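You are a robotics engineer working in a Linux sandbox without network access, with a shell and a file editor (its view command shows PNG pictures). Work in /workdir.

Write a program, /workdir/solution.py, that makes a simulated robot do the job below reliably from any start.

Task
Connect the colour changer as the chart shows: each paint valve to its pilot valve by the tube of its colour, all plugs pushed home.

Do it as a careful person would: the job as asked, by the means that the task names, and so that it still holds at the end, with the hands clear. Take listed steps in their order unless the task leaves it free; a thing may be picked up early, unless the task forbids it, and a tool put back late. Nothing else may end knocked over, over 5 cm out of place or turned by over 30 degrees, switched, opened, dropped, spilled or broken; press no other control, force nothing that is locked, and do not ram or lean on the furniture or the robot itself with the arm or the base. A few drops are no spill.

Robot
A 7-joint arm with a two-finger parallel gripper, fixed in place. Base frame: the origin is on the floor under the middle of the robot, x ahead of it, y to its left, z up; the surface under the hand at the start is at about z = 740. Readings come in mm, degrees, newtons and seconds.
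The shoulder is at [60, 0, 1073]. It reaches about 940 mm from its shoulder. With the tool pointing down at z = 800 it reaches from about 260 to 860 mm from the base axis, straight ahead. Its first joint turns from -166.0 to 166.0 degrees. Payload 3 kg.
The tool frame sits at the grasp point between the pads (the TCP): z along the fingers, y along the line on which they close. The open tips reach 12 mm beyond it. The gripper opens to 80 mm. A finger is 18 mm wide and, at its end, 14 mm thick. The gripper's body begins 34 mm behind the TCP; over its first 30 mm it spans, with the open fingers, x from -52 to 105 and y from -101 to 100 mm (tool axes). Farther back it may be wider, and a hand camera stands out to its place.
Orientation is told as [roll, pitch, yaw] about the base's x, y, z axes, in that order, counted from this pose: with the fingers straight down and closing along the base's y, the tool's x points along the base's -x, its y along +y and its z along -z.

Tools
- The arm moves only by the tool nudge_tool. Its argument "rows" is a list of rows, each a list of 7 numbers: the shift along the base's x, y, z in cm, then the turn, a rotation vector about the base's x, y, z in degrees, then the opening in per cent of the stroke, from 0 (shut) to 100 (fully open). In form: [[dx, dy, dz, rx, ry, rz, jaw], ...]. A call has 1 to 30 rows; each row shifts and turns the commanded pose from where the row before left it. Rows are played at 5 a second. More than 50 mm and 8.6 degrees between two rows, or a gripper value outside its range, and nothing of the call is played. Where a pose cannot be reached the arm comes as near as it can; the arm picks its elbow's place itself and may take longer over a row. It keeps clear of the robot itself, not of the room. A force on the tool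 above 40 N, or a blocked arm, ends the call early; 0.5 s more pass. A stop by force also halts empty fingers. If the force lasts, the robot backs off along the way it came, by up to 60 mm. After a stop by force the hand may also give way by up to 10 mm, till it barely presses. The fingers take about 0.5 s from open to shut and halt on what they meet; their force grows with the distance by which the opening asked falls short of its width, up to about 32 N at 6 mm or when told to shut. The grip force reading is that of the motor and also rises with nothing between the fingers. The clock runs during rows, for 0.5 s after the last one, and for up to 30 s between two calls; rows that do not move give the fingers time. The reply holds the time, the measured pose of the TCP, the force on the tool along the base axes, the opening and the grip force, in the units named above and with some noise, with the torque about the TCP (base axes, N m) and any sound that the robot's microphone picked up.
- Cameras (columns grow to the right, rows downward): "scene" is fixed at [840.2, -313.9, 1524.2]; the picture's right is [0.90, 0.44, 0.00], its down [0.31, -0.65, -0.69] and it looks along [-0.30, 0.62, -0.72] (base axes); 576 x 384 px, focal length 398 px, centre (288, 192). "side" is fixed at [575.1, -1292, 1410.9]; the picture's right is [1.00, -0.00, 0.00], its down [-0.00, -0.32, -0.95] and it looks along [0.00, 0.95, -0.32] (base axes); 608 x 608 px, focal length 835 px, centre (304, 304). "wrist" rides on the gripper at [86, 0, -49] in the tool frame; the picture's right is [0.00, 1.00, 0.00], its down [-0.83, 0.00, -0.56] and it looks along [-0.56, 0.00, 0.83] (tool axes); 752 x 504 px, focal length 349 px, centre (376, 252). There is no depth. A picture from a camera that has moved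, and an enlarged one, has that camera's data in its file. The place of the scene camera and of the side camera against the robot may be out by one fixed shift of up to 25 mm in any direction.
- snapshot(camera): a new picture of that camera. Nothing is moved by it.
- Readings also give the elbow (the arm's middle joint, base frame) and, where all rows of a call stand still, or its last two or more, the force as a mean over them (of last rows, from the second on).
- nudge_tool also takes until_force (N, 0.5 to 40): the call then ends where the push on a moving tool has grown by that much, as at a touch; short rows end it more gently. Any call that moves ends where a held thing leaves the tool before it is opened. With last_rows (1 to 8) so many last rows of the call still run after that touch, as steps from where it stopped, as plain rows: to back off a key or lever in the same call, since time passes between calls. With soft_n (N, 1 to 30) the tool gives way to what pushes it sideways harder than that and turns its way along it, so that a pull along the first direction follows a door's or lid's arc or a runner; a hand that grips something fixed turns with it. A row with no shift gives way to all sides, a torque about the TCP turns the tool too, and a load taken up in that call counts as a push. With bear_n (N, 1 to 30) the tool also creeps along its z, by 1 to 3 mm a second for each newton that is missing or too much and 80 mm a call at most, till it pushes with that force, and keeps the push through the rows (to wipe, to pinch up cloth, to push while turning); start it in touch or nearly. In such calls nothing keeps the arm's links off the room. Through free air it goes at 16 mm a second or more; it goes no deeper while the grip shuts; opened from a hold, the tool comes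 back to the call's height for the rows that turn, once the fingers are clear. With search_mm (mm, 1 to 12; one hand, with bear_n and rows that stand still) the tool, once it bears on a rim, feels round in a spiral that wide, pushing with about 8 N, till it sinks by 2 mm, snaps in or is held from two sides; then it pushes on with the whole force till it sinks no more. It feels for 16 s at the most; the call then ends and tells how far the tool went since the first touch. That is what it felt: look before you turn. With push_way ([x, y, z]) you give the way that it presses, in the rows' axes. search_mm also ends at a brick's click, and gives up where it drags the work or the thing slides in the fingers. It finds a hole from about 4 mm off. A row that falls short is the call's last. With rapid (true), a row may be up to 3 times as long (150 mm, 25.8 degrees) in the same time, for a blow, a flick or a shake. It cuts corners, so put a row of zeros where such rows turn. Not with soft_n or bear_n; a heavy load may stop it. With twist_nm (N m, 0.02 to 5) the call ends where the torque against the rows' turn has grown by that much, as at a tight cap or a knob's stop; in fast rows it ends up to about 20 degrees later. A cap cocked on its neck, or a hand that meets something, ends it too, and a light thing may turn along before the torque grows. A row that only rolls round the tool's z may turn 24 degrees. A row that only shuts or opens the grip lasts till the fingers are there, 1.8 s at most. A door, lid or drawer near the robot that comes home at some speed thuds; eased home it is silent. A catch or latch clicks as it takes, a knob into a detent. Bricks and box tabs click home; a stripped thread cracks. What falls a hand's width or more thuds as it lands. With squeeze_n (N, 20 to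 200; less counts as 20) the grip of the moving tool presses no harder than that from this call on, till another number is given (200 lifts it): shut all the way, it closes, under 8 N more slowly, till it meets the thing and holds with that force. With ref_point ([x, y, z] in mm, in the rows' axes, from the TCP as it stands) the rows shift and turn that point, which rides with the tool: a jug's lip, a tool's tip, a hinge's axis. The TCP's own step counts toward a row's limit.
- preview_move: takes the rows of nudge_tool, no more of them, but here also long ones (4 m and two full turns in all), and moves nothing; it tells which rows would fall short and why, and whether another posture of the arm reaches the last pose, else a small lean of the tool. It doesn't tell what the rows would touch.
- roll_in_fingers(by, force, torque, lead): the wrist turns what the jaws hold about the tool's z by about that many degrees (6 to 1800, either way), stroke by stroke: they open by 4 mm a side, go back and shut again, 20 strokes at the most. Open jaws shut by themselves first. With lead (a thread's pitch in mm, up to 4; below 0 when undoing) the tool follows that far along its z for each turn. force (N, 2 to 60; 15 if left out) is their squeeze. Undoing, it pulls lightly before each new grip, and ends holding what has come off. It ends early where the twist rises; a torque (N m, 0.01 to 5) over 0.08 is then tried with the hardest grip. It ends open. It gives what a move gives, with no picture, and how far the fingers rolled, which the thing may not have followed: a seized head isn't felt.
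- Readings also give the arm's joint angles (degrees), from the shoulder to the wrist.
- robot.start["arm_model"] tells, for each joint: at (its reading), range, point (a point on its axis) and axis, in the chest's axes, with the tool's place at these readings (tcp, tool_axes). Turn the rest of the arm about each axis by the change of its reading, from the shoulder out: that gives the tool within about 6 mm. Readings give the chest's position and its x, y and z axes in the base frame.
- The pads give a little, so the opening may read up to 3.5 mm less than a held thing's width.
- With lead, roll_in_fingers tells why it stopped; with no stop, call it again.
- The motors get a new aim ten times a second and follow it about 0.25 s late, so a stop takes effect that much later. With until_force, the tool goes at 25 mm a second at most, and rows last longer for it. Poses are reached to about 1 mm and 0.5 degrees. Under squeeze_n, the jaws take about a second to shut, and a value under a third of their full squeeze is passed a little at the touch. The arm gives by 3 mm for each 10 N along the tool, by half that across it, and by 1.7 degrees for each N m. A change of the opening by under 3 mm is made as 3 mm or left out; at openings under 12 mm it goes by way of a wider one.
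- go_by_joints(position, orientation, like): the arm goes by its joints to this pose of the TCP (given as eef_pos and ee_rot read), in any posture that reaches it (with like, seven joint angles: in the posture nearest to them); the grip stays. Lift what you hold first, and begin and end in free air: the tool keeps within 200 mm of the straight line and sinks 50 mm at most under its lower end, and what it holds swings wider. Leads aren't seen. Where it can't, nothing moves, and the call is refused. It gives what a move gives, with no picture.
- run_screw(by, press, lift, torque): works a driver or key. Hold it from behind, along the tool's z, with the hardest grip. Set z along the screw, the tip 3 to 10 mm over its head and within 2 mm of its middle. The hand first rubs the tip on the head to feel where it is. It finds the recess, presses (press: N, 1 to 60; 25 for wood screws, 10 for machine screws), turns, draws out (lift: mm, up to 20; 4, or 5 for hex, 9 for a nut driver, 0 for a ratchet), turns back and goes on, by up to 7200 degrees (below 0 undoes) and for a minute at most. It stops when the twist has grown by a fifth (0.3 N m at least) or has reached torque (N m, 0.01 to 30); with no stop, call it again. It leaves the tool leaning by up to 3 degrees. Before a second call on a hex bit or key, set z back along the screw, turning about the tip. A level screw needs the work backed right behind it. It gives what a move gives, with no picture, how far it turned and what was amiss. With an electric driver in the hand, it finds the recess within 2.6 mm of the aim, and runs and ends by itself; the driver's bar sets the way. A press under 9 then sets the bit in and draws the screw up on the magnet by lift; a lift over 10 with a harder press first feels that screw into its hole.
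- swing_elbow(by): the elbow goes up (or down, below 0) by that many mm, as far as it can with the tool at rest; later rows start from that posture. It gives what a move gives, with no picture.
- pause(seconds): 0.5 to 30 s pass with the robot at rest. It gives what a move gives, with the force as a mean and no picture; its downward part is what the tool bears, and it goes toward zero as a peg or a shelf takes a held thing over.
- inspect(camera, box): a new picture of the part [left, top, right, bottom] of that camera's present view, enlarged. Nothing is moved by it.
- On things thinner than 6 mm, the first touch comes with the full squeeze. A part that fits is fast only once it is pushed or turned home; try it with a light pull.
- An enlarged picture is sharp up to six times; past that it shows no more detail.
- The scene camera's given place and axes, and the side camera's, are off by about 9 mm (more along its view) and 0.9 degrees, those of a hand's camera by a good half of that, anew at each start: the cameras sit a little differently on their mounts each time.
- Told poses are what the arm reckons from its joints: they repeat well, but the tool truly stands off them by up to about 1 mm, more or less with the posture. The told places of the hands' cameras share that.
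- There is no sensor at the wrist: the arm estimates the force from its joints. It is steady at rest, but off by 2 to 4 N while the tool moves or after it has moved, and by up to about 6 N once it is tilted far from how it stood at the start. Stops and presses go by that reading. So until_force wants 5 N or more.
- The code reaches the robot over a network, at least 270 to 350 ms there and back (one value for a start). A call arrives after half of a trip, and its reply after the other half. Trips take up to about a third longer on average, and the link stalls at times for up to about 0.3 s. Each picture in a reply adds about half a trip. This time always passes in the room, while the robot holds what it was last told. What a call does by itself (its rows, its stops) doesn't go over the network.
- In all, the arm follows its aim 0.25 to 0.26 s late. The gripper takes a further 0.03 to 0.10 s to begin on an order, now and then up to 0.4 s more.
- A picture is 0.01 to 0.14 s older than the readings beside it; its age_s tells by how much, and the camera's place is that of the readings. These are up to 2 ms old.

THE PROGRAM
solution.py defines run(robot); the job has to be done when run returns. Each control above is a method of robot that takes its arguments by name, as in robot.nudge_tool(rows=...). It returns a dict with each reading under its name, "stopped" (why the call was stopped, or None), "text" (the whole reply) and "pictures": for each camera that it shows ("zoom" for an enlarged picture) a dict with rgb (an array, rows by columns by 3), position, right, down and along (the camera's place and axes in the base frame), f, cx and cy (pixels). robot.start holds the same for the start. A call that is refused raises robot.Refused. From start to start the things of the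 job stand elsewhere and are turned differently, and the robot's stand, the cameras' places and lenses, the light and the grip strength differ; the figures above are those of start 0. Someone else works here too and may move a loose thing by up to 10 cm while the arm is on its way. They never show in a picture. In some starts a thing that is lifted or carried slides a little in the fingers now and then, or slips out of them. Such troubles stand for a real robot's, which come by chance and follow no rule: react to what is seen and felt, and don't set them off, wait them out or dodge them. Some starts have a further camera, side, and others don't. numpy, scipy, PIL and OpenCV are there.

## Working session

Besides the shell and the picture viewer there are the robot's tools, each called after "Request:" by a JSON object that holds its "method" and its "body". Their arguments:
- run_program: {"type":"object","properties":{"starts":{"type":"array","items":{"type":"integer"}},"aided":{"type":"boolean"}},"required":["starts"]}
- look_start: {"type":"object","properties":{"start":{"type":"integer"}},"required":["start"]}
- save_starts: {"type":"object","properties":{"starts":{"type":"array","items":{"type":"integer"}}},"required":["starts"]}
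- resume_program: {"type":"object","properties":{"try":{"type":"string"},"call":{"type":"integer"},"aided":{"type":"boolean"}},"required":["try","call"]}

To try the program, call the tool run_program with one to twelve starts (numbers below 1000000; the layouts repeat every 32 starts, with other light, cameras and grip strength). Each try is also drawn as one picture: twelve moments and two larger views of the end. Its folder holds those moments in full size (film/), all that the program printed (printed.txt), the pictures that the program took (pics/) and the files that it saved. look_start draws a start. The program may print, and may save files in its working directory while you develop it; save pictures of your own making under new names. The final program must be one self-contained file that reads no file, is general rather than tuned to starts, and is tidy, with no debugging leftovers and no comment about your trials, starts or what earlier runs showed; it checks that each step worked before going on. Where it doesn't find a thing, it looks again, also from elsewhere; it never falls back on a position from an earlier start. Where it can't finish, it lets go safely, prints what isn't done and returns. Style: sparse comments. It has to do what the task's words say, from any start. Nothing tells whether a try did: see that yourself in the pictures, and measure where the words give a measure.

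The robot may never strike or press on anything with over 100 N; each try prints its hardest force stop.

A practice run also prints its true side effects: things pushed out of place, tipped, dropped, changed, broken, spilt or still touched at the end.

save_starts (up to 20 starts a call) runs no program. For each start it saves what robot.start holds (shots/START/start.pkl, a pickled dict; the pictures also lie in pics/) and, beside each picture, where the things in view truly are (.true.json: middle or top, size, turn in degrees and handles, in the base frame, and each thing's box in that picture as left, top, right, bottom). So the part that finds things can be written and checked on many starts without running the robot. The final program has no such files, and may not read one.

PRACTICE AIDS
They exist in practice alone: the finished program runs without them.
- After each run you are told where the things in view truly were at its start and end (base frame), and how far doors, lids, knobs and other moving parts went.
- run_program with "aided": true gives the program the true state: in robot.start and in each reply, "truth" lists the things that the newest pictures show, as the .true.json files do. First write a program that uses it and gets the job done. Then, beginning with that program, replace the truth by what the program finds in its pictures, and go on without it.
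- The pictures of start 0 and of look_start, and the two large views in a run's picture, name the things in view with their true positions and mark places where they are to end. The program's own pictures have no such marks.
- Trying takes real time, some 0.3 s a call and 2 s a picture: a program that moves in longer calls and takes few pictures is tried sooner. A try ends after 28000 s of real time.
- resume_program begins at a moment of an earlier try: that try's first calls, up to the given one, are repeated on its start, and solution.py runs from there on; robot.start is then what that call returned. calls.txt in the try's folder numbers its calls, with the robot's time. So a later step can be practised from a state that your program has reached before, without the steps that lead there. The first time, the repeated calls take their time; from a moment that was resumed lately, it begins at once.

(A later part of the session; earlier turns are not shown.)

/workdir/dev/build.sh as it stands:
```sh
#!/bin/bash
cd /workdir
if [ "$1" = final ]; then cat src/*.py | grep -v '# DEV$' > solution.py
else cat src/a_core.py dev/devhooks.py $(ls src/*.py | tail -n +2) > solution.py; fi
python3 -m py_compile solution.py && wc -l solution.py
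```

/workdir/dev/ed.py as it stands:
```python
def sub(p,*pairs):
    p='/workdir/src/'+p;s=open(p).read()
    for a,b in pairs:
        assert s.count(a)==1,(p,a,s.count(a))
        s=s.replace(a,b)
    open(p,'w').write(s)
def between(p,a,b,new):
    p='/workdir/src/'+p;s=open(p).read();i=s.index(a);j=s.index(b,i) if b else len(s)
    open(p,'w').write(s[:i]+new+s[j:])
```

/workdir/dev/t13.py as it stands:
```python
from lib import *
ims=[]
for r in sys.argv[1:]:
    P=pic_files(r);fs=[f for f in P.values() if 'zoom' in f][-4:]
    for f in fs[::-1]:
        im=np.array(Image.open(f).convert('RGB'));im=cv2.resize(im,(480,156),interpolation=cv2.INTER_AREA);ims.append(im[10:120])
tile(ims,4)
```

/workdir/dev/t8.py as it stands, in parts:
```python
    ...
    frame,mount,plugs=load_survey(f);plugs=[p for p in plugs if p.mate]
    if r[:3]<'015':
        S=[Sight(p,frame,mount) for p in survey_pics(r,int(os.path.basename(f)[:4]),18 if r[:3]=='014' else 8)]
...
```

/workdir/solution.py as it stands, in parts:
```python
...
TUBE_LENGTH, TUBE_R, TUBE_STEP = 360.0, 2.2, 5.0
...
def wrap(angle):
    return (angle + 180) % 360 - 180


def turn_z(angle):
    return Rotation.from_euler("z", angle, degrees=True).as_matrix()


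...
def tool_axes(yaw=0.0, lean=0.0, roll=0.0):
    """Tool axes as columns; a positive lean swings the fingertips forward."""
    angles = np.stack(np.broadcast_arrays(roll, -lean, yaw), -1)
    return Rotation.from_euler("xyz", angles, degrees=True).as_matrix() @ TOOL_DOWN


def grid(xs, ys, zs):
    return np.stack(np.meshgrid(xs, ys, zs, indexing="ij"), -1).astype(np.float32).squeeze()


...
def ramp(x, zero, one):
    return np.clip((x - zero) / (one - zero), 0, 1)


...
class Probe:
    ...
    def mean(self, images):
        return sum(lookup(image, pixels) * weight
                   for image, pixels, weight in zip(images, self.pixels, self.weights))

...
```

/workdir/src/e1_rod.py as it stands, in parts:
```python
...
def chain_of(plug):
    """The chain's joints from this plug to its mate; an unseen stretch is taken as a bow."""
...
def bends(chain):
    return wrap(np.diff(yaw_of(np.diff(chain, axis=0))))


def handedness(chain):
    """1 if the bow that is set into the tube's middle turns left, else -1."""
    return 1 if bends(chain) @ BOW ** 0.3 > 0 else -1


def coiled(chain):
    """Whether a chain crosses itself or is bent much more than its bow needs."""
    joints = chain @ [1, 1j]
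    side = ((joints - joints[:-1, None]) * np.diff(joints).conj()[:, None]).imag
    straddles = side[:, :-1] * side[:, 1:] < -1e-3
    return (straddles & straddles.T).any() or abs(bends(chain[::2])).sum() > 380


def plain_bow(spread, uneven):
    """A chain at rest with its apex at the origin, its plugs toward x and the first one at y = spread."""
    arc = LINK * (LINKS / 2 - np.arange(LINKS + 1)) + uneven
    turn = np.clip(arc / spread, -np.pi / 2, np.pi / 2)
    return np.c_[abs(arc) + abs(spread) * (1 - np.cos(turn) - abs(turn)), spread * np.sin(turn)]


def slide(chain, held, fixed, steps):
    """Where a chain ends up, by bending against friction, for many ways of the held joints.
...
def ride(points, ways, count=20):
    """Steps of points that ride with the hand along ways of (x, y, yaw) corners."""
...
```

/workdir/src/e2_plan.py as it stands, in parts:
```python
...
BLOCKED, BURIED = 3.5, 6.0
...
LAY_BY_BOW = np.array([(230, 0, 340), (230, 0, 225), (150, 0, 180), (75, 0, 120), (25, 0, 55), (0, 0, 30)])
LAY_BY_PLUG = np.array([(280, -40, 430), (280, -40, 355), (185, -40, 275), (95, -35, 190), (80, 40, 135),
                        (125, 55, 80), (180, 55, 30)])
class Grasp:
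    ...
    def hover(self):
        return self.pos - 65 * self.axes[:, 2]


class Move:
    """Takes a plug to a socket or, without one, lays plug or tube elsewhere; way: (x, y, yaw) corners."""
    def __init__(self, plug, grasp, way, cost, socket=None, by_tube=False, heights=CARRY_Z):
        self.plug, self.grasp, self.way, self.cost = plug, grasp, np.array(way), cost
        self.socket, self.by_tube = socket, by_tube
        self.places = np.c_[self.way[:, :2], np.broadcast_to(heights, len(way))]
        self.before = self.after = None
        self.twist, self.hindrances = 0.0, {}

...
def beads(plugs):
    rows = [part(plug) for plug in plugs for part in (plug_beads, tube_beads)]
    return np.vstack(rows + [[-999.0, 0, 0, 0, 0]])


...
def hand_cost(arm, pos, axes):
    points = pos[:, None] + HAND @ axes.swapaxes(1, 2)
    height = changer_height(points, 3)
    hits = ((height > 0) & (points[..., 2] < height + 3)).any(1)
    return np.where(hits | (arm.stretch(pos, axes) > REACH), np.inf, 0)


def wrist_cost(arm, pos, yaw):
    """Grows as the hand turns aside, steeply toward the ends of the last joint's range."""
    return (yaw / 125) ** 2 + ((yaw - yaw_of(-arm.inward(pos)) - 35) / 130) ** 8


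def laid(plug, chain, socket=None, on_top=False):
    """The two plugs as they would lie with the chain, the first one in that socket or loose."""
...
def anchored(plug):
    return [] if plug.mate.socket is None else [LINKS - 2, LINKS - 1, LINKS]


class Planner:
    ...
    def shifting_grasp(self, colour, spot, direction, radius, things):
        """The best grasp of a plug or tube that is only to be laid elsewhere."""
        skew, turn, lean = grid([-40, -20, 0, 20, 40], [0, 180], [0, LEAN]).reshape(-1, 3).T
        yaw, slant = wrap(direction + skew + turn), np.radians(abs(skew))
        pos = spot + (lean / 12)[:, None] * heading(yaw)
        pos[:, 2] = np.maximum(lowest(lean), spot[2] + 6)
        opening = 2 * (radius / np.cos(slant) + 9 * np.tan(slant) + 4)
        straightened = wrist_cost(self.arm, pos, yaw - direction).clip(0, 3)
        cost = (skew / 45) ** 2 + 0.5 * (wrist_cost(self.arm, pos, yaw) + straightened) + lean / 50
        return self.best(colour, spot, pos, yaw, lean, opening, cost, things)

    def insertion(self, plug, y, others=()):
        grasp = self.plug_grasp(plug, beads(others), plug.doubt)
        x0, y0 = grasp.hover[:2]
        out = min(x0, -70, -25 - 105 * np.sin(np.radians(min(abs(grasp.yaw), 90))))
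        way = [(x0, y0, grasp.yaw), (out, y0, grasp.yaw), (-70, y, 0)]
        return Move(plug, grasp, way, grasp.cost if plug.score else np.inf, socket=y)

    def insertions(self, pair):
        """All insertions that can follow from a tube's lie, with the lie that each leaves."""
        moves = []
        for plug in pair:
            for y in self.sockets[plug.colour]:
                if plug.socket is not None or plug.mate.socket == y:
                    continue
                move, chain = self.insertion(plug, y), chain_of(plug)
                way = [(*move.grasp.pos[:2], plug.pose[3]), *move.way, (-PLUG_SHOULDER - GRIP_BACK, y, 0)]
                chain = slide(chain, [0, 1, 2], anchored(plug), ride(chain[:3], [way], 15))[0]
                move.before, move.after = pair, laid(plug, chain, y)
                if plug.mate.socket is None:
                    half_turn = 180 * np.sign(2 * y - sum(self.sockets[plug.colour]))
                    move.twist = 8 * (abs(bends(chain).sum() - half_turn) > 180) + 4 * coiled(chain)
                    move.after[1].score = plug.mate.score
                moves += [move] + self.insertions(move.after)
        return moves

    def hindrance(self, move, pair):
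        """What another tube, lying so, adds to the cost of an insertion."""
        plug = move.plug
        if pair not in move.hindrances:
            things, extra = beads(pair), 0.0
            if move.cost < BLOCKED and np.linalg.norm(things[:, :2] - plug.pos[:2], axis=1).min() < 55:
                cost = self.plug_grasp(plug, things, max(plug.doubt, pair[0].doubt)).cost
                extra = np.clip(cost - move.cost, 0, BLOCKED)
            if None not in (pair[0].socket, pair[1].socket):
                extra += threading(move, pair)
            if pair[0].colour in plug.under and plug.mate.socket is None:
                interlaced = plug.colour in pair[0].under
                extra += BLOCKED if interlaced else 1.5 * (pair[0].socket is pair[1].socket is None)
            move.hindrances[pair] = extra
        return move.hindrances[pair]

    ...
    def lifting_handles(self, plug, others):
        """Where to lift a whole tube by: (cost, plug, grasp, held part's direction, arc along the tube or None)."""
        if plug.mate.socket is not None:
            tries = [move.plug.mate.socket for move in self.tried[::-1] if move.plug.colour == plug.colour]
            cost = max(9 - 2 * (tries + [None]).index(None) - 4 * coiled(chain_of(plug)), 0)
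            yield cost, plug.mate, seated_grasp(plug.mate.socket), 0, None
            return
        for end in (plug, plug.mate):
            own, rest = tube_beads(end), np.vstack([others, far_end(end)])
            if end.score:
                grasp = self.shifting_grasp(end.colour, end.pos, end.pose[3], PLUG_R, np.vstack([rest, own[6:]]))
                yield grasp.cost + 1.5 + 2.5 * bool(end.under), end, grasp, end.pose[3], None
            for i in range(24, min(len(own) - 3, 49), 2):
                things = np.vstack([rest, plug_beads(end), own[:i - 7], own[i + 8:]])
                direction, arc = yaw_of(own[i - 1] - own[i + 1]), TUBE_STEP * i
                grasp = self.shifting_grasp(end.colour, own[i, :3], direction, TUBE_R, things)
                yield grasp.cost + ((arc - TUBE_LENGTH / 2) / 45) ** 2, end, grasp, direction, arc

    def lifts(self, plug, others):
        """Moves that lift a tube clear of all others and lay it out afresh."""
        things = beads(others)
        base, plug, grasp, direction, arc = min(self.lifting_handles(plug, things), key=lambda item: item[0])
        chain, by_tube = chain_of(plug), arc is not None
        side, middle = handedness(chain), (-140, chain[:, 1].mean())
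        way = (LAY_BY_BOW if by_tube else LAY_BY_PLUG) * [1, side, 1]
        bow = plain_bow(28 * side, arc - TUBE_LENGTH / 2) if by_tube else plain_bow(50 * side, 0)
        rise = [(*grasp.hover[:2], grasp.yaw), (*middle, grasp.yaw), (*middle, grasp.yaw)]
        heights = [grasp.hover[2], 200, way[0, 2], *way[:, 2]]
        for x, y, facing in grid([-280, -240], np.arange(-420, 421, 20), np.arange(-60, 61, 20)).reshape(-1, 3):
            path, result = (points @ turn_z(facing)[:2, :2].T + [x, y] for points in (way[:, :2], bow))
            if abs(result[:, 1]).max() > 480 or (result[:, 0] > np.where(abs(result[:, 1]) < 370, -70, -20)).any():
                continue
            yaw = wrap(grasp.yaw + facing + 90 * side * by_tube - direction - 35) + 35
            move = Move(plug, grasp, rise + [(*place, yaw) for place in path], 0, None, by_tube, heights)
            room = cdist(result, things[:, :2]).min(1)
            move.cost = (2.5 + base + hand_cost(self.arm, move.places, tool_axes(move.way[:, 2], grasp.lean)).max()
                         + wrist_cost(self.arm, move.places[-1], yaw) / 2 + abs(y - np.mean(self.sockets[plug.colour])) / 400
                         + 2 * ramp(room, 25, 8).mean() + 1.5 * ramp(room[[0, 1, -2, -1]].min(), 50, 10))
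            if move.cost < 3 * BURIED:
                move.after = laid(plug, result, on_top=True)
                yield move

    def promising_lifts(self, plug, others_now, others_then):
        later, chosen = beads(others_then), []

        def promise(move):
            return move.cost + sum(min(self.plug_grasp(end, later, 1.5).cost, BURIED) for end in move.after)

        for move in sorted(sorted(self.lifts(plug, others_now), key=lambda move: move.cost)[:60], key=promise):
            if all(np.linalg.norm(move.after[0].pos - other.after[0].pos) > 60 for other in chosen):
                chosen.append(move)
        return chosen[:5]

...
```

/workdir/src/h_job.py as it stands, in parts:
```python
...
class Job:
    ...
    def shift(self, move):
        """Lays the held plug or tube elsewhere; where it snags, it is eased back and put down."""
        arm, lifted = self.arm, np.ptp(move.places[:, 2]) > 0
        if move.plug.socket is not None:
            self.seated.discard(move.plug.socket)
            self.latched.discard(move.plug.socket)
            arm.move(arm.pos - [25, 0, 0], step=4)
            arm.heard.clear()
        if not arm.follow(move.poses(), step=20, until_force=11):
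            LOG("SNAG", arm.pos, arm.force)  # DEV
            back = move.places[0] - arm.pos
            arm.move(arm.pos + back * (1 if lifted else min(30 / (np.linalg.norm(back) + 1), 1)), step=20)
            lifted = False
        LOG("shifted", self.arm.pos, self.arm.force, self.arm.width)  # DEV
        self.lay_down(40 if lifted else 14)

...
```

```bash
cd /workdir/dev && rm -rf src_017 && cp -r ../src src_017 && cp ../solution.py solution_017.py && python3 - <<'E'
from ed import *
between('e1_rod.py','def coiled(chain):','def plain_bow','''def crossed(chain):
    joints = chain @ [1, 1j]
    side = ((joints - joints[:-1, None]) * np.diff(joints).conj()[:, None]).imag
    straddles = side[:, :-1] * side[:, 1:] < -1e-3
    return (straddles & straddles.T).any()


def coiled(chain):
    """Whether a chain crosses itself or is bent much more than its bow needs."""
    return crossed(chain) or abs(bends(chain[::2])).sum() > 380


''')
sub('e2_plan.py',
("""        self.before = self.after = None
""","""        self.lifts = np.ptp(heights) > 0
        self.before = self.after = None
"""),
("""                move, chain = self.insertion(plug, y), chain_of(plug)
""","""                move, start = self.insertion(plug, y), chain_of(plug)
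"""),
("chain = slide(chain, [0, 1, 2], anchored(plug), ride(chain[:3], [way], 15))[0]","chain = slide(start, [0, 1, 2], anchored(plug), ride(start[:3], [way], 15))[0]"),
("""                    move.twist = 8 * (abs(bends(chain).sum() - half_turn) > 180) + 4 * coiled(chain)
""","""                    twisted = crossed(start) or abs(bends(chain).sum() - half_turn) > 180
                    move.twist = 8 * twisted + 4 * coiled(chain)
"""),
("cost = max(9 - 2 *","cost = max(7.5 - 2 *"),
("yield grasp.cost + 1.5 + 2.5 * bool(end.under), end,","yield grasp.cost + 1 + 2 * bool(end.under), end,"),
("""        cost = (skew / 45) ** 2 + 0.5 * (wrist_cost(self.arm, pos, yaw) + straightened) + lean / 50
""","""        overhang = ramp(spot[0], -335, -385)
        cost = (skew / 45) ** 2 + 0.5 * (wrist_cost(self.arm, pos, yaw) + straightened) + lean / 50 + 4 * overhang
"""))
between('e2_plan.py','    def lifts(self','    def promising_lifts','''    def lifts(self, plug, others):
        """Moves that lift a tube clear of all others and lay it out afresh."""
        base, plug, grasp, direction, arc = min(self.lifting_handles(plug, beads(others)), key=lambda item: item[0])
        if base > 2 * BURIED:
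            return
        earlier = sum(move.lifts and move.plug.colour == plug.colour for move in self.tried)
        base += 3.5 + 1.5 * (earlier + bool(plug.under))
        chain, by_tube, things = chain_of(plug), arc is not None, beads(others)[:, :2]
        side, middle = handedness(chain), (-140, chain[:, 1].mean())
        way = (LAY_BY_BOW if by_tube else LAY_BY_PLUG) * [1, side, 1]
        bow = plain_bow(28 * side, arc - TUBE_LENGTH / 2) if by_tube else plain_bow(50 * side, 0)
        rise = [(*grasp.hover[:2], grasp.yaw), (*middle, grasp.yaw), (*middle, grasp.yaw)]
        heights = [grasp.hover[2], 200, way[0, 2], *way[:, 2]]
        for x, y, facing in grid([-280, -240], np.arange(-420, 421, 20), np.arange(-60, 61, 20)).reshape(-1, 3):
            path, result = (points @ turn_z(facing)[:2, :2].T + [x, y] for points in (way[:, :2], bow))
            if abs(result[:, 1]).max() > 480 or (result[:, 0] > np.where(abs(result[:, 1]) < 370, -70, -20)).any():
                continue
            yaw = wrap(grasp.yaw + facing + 90 * side * by_tube - direction - 35) + 35
            move = Move(plug, grasp, rise + [(*place, yaw) for place in path], base, None, by_tube, heights)
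            room = cdist(result, things).min(1)
            move.cost += hand_cost(self.arm, move.places, tool_axes(move.way[:, 2], grasp.lean)).max()
            move.cost += wrist_cost(self.arm, move.places[-1], yaw) / 2 + (facing / 70) ** 2
            move.cost += abs(result[[0, -1], 1].mean() - np.mean(self.sockets[plug.colour])) / 250
            move.cost += 3 * ramp(room, 25, 8).mean() + 1.5 * ramp(room[[0, 1, -2, -1]].min(), 50, 10)
            if move.cost < np.inf:
                move.after = laid(plug, result, on_top=True)
                yield move

''')
sub('h_job.py',("arm, lifted = self.arm, np.ptp(move.places[:, 2]) > 0","arm, lifted = self.arm, move.lifts"))
E
sed -i "s/if r\[:3\]<'015'/if r[:3]<'015' and False/" t8.py
(timeout 570 python3 t8.py 017_start11284:0 017_start23127:1 017_start23127:7 017_start28:0 > /tmp/o1.txt 2>&1 &) ; timeout 570 python3 t8.py 017_start24312:0 017_start24312:19 017_start27:0 017_start29:0; sleep 5; cat /tmp/o1.txt
```

```text
{'white': {'purple'}, 'green': {'yellow'}, 'yellow': {'green'}}
017_start24312 0 pur>LIFT(7.6,27s) bro>DRAG(4.6,27s) blu>-252.0(0.0,19s) blu>-17.0(0.1,19s) whi>-85.0(0.0,18s) whi>-286.0(0.0,16s) bro>-119.0(0.0,18s) bro>-218.0(0.1,15s) gre>218.0(0.0,15s) gre>17.0(0.1,6s) pur>-184.0(0.2,6s) pur>-51.0(0.1,4s) yel>LIFT(6.5,4s) ora>85.0(0.0,0s) ora>184.0(0.1,0s) yel>51.0(0.2,0s) yel>286.0(0.4,0s) red>119.0(0.0,0s) red>252.0(0.3,0s)
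{'green': {'yellow'}, 'white': {'brown'}, 'brown': {'white'}, 'red': {'blue'}}
017_start24312 0 yel>286.0(0.5,4s) ora>DRAG(9.0,3s) ora>85.0(0.2,1s) ora>184.0(0.3,0s) red>119.0(0.1,0s) red>252.0(1.1,0s) pur>-184.0(0.3,0s) pur>-51.0(0.0,0s) blu>-252.0(0.3,0s) blu>-17.0(1.1,0s)
{'yellow': {'green'}, 'red': {'orange'}}
017_start27 0 ora>DRAG(5.1,25s) pur>-184.0(0.0,10s) pur>-51.0(0.0,10s) whi>-85.0(0.1,10s) whi>-286.0(0.3,8s) bro>-119.0(0.1,7s) bro>DRAG(3.6,10s) bro>-218.0(0.0,7s) blu>-252.0(0.0,6s) blu>-17.0(0.6,5s) gre>218.0(0.0,5s) gre>17.0(0.0,4s) yel>286.0(0.1,3s) yel>51.0(0.9,3s) red>LIFT(6.7,3s) ora>184.0(0.1,0s) ora>85.0(0.7,0s) red>119.0(0.2,0s) red>252.0(0.5,0s)
{'blue': {'purple'}, 'green': {'yellow'}, 'orange': {'red'}}
017_start29 0 yel>LIFT(4.9,21s) pur>LIFT(4.9,13s) blu>-17.0(0.0,2s) blu>-252.0(0.0,1s) whi>-85.0(2.5,1s) whi>-286.0(0.4,1s) pur>-184.0(0.1,1s) pur>-51.0(0.3,1s) gre>17.0(0.0,1s) gre>218.0(0.0,1s) ora>85.0(0.0,1s) ora>184.0(0.1,0s) bro>-119.0(0.0,0s) bro>-218.0(0.5,0s) yel>51.0(0.0,0s) yel>286.0(0.4,0s) red>119.0(0.0,0s) red>252.0(0.2,0s)
{}
017_start11284 0 pur>DRAG(4.8,24s) bro>DRAG(4.6,26s) whi>-286.0(0.0,9s) whi>-85.0(0.0,8s) blu>-252.0(0.0,8s) ora>DRAG(6.7,8s) blu>-17.0(0.3,1s) pur>-184.0(1.5,1s) pur>-51.0(0.6,1s) yel>286.0(0.0,1s) yel>51.0(0.0,1s) ora>184.0(0.0,1s) ora>85.0(0.4,1s) gre>218.0(0.0,0s) gre>17.0(0.2,0s) red>119.0(0.0,0s) red>252.0(0.2,0s) bro>-119.0(0.0,0s) bro>-218.0(0.2,0s)
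{'green': {'yellow'}, 'white': {'purple'}, 'purple': {'white'}, 'yellow': {'green'}}
017_start23127 0 yel>LIFT(8.2,28s) whi>LIFT(7.2,28s) gre>17.0(0.0,9s) gre>218.0(0.0,9s) ora>85.0(0.0,7s) ora>184.0(0.1,6s) red>LIFT(4.5,6s) blu>-252.0(0.1,1s) blu>-17.0(0.2,1s) whi>-85.0(0.2,1s) whi>-286.0(0.9,0s) pur>-184.0(0.0,0s) pur>-51.0(0.3,0s) red>119.0(0.1,0s) red>252.0(0.2,0s) yel>51.0(0.2,0s) yel>286.0(0.7,0s) bro>-119.0(0.0,0s) bro>-218.0(0.5,0s)
{'purple': {'white', 'blue'}}
017_start23127 0 gre>LIFT(4.1,24s) pur>LIFT(6.7,15s) gre>17.0(0.0,10s) gre>218.0(0.0,7s) ora>85.0(0.0,7s) ora>184.0(0.2,6s) red>LIFT(4.5,5s) red>119.0(0.1,1s) red>252.0(0.2,1s) yel>51.0(0.3,1s) yel>286.0(0.7,0s) pur>-51.0(0.3,0s) pur>-184.0(0.3,0s) bro>-119.0(0.2,0s) bro>-218.0(0.5,0s) whi>-85.0(0.2,0s) whi>-286.0(0.3,0s)
{'yellow': {'orange'}}
017_start28 0 yel>286.0(0.0,2s) yel>51.0(0.0,1s) pur>-184.0(0.1,1s) pur>-51.0(0.0,1s) whi>-85.0(0.0,1s) whi>-286.0(0.0,1s) blu>-252.0(0.0,1s) blu>-17.0(0.8,1s) gre>218.0(0.0,1s) gre>17.0(0.3,0s) ora>85.0(0.0,1s) ora>184.0(0.2,0s) red>119.0(0.1,0s) red>252.0(0.4,0s) bro>-119.0(0.0,0s) bro>-218.0(0.2,0s)
```

```bash
cd /workdir/dev && python3 - <<'E'
from ed import *
sub('e2_plan.py',("extra += BLOCKED if interlaced","extra += 4 * BLOCKED if interlaced"))
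E
timeout 400 python3 t8.py 017_start24312:0; python3 t13.py 017_start24312 017_start23127 017_start4107 017_start11284 017_start27 017_start28 017_start29 017_start30 017_start25; ./tr.sh 017_start24312 1577 1604 | cut -c1-200 | tail -22; grep -A3 "press 184" ../runs/017_start24312/log.txt | tail -4
```

```text
{'white': {'purple'}, 'green': {'yellow'}, 'yellow': {'green'}}
017_start24312 0 yel>LIFT(9.2,22s) bro>DRAG(4.6,22s) pur>LIFT(7.2,9s) blu>-252.0(0.0,1s) blu>-17.0(0.1,1s) whi>-85.0(0.0,1s) whi>-286.0(0.0,1s) gre>218.0(0.0,1s) gre>17.0(0.1,1s) pur>-184.0(0.2,1s) pur>-51.0(0.1,0s) ora>85.0(0.0,0s) ora>184.0(0.1,0s) yel>51.0(0.0,0s) yel>286.0(0.2,0s) red>119.0(0.0,0s) red>252.0(0.3,0s) bro>-119.0(0.0,0s) bro>-218.0(0.1,0s)
1600 3102.7 [-16.8 184.3 47.5] [ -0.2 -24.8 0. ] F [-20.5 -3.1 7.2] w 11.7 [ 50. 43. -2. 112. -0. 1. 3.] ['heard: snap', S3:40]
1601 3104.3 [-16.7 184.2 47.5] [ -0.2 -24.7 0.1] F [-27.2 -2.8 8.5] w 11.7 [ 49. 43. -2. 112. -0. 1. 3.] [S3:40]
1602 3105.6 [-16.8 184.1 47.3] [ -0.2 -25.1 0. ] F [-5. -2.3 3.4] w 11.7 [ 49. 43. -2. 112. -0. 0. 3.] [S3:40]
1603 3107.2 [-16.8 184.1 47.3] [ -0.2 -25.1 0. ] F [-0.1 -1.6 0.4] w 18.7 [ 49. 43. -2. 112. -0. 0. 3.] [S3:40]
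1604 3108.9 [-39.6 184.8 96.3] [ -0.2 -25.1 0. ] F [1.6 0.3 0.2] w 18.7 [ 50. 33. -3. 120. -1. 2. 4.] [S3:40]
[1577] survey 16 seated 15 latched 15
[1577] PICK orange [-186.7 -91.8 6.7 -91.6 -0.2] to 184.0 [-187.8 -83.8 15.7] -51.56 25.0 False cost 3.3 3.3
[1580] hover [ 0.1 -0.6 -0.7 0.8 -0.8] -0.29 0.77 0.73
[1582] down [ 0. -0.1 -0.2] [ 0.9 -0.5 1.2]
[1583] shut 11.7
[1587] held ring 0.51 [ 0. -0.3 0. ] front 0.54 [13. -0.3 4.5] rear 0.33 [-13. -0.6 1.6]
[1590] entry [ 6.6 -0.1 -0.4] [-6.8 -1.7 0.9] False
[1591] push [-29.1 184. 43.3] [-28.6 -1.9 2.6] 11.4 set() False
[1592] push [-28.8 184. 43.4] [-30.8 -1.3 3. ] 11.4 set() False
[1592] ROCK
[1593] push [-26.3 184.2 43. ] [-32.6 -2.4 3.3] 11.4 set() False
[1594] push [-24.8 184.2 42.8] [-34.6 -2.2 3.8] 11.4 set() False
[1595] push [-24.5 184.2 42.9] [-4. 0.1 1.9] 11.7 set() True
[1597] NO SNAP
[1599] press 184.0 [-22.4 184.4 47.3] 11.7
[1600] push [-16.8 184.3 47.5] [-20.5 -3.1 7.2] 11.7 {'snap'} False
[1601] push [-16.7 184.2 47.5] [-27.2 -2.8 8.5] 11.7 {'snap'} False
[1756] press 184.0 [-22.7 184.4  47.7] 11.4
[1757] push [-22.3 184.3  47.5] [-30.9  -1.3   8.2] 11.4 set() False
[1766] press 218.0 [-23.  217.7  48.7] 11.2
[1767] push [-22.  217.9  48.3] [-27.   -1.7   6. ] 11.2 set() False
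```

View /workdir/pics/a.png

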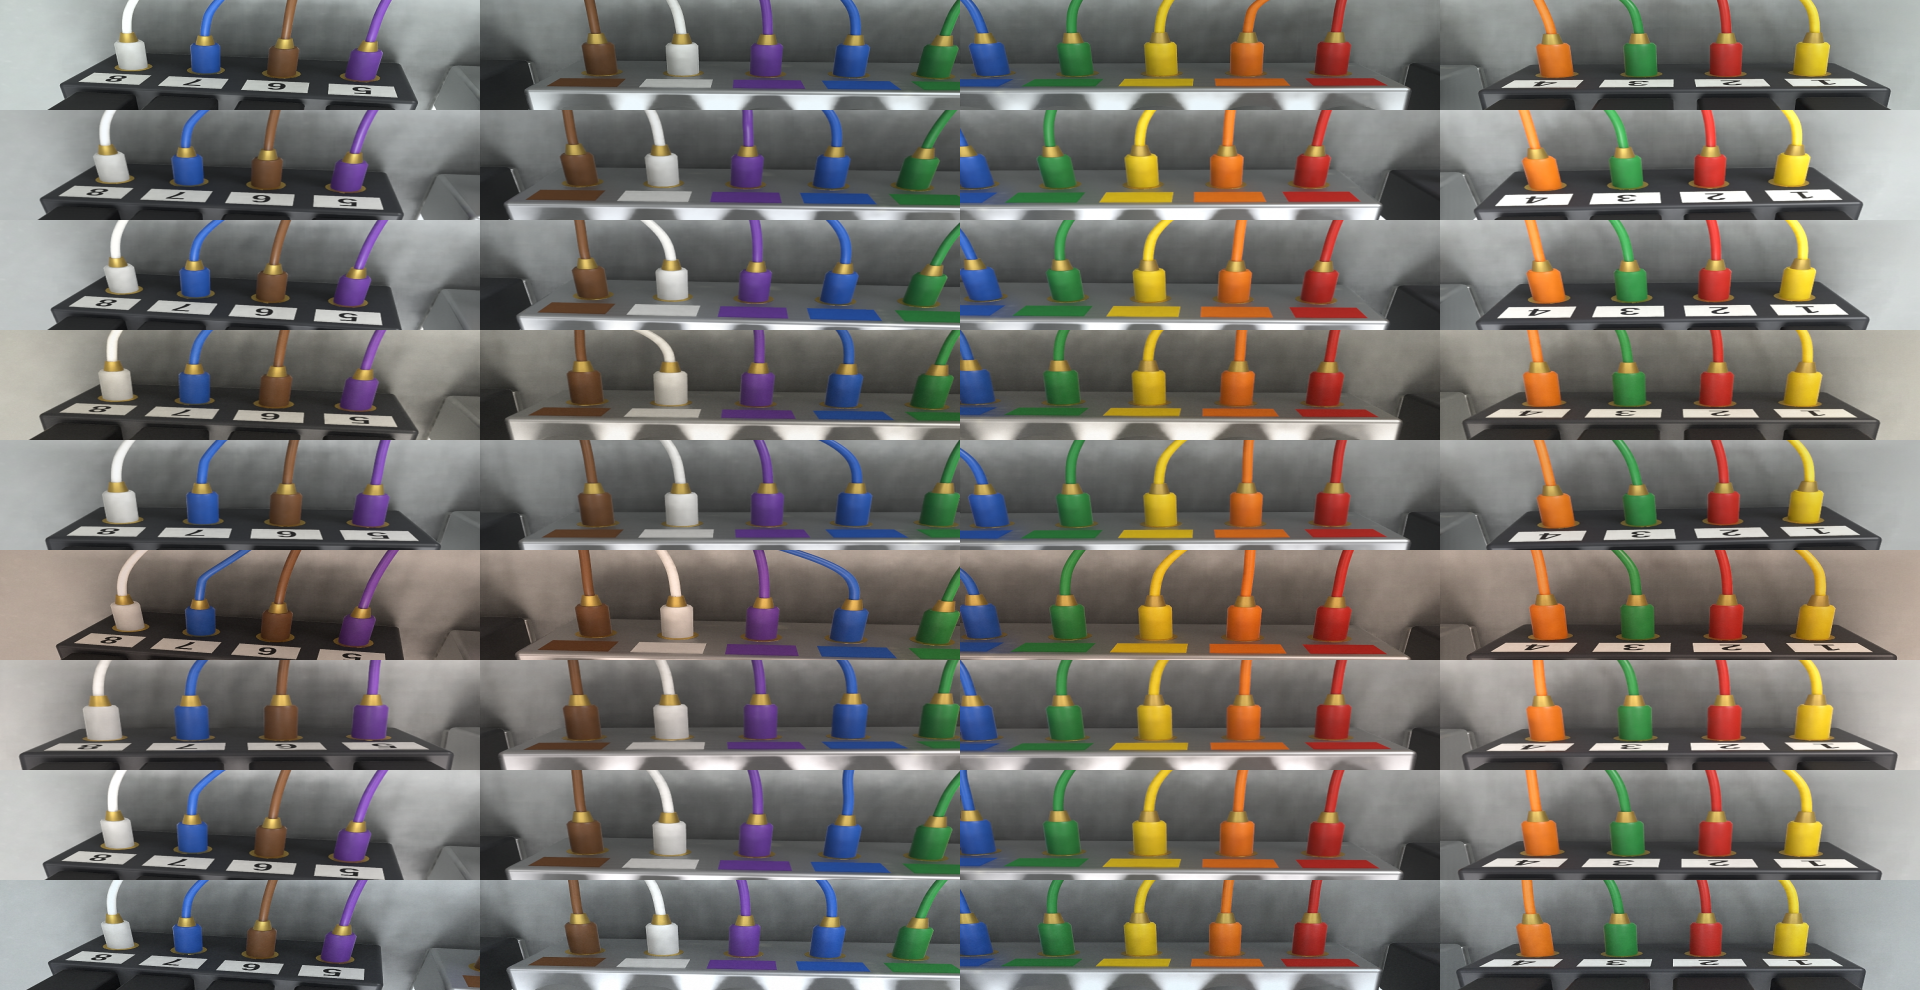

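```bash
cd /workdir && dev/build.sh && cp solution.py dev/solution_dev_latest.py; python3 -c "print([n%32 for n in (30016,31013,32006,33010,34008,35031,36001,37026,38019,39012)])"; df -h /workdir | tail -1
```

```text
1691 solution.py
[0, 5, 6, 18, 24, 23, 1, 2, 3, 4]
/dev/vda        252G  8.7G   73G  11% /
```

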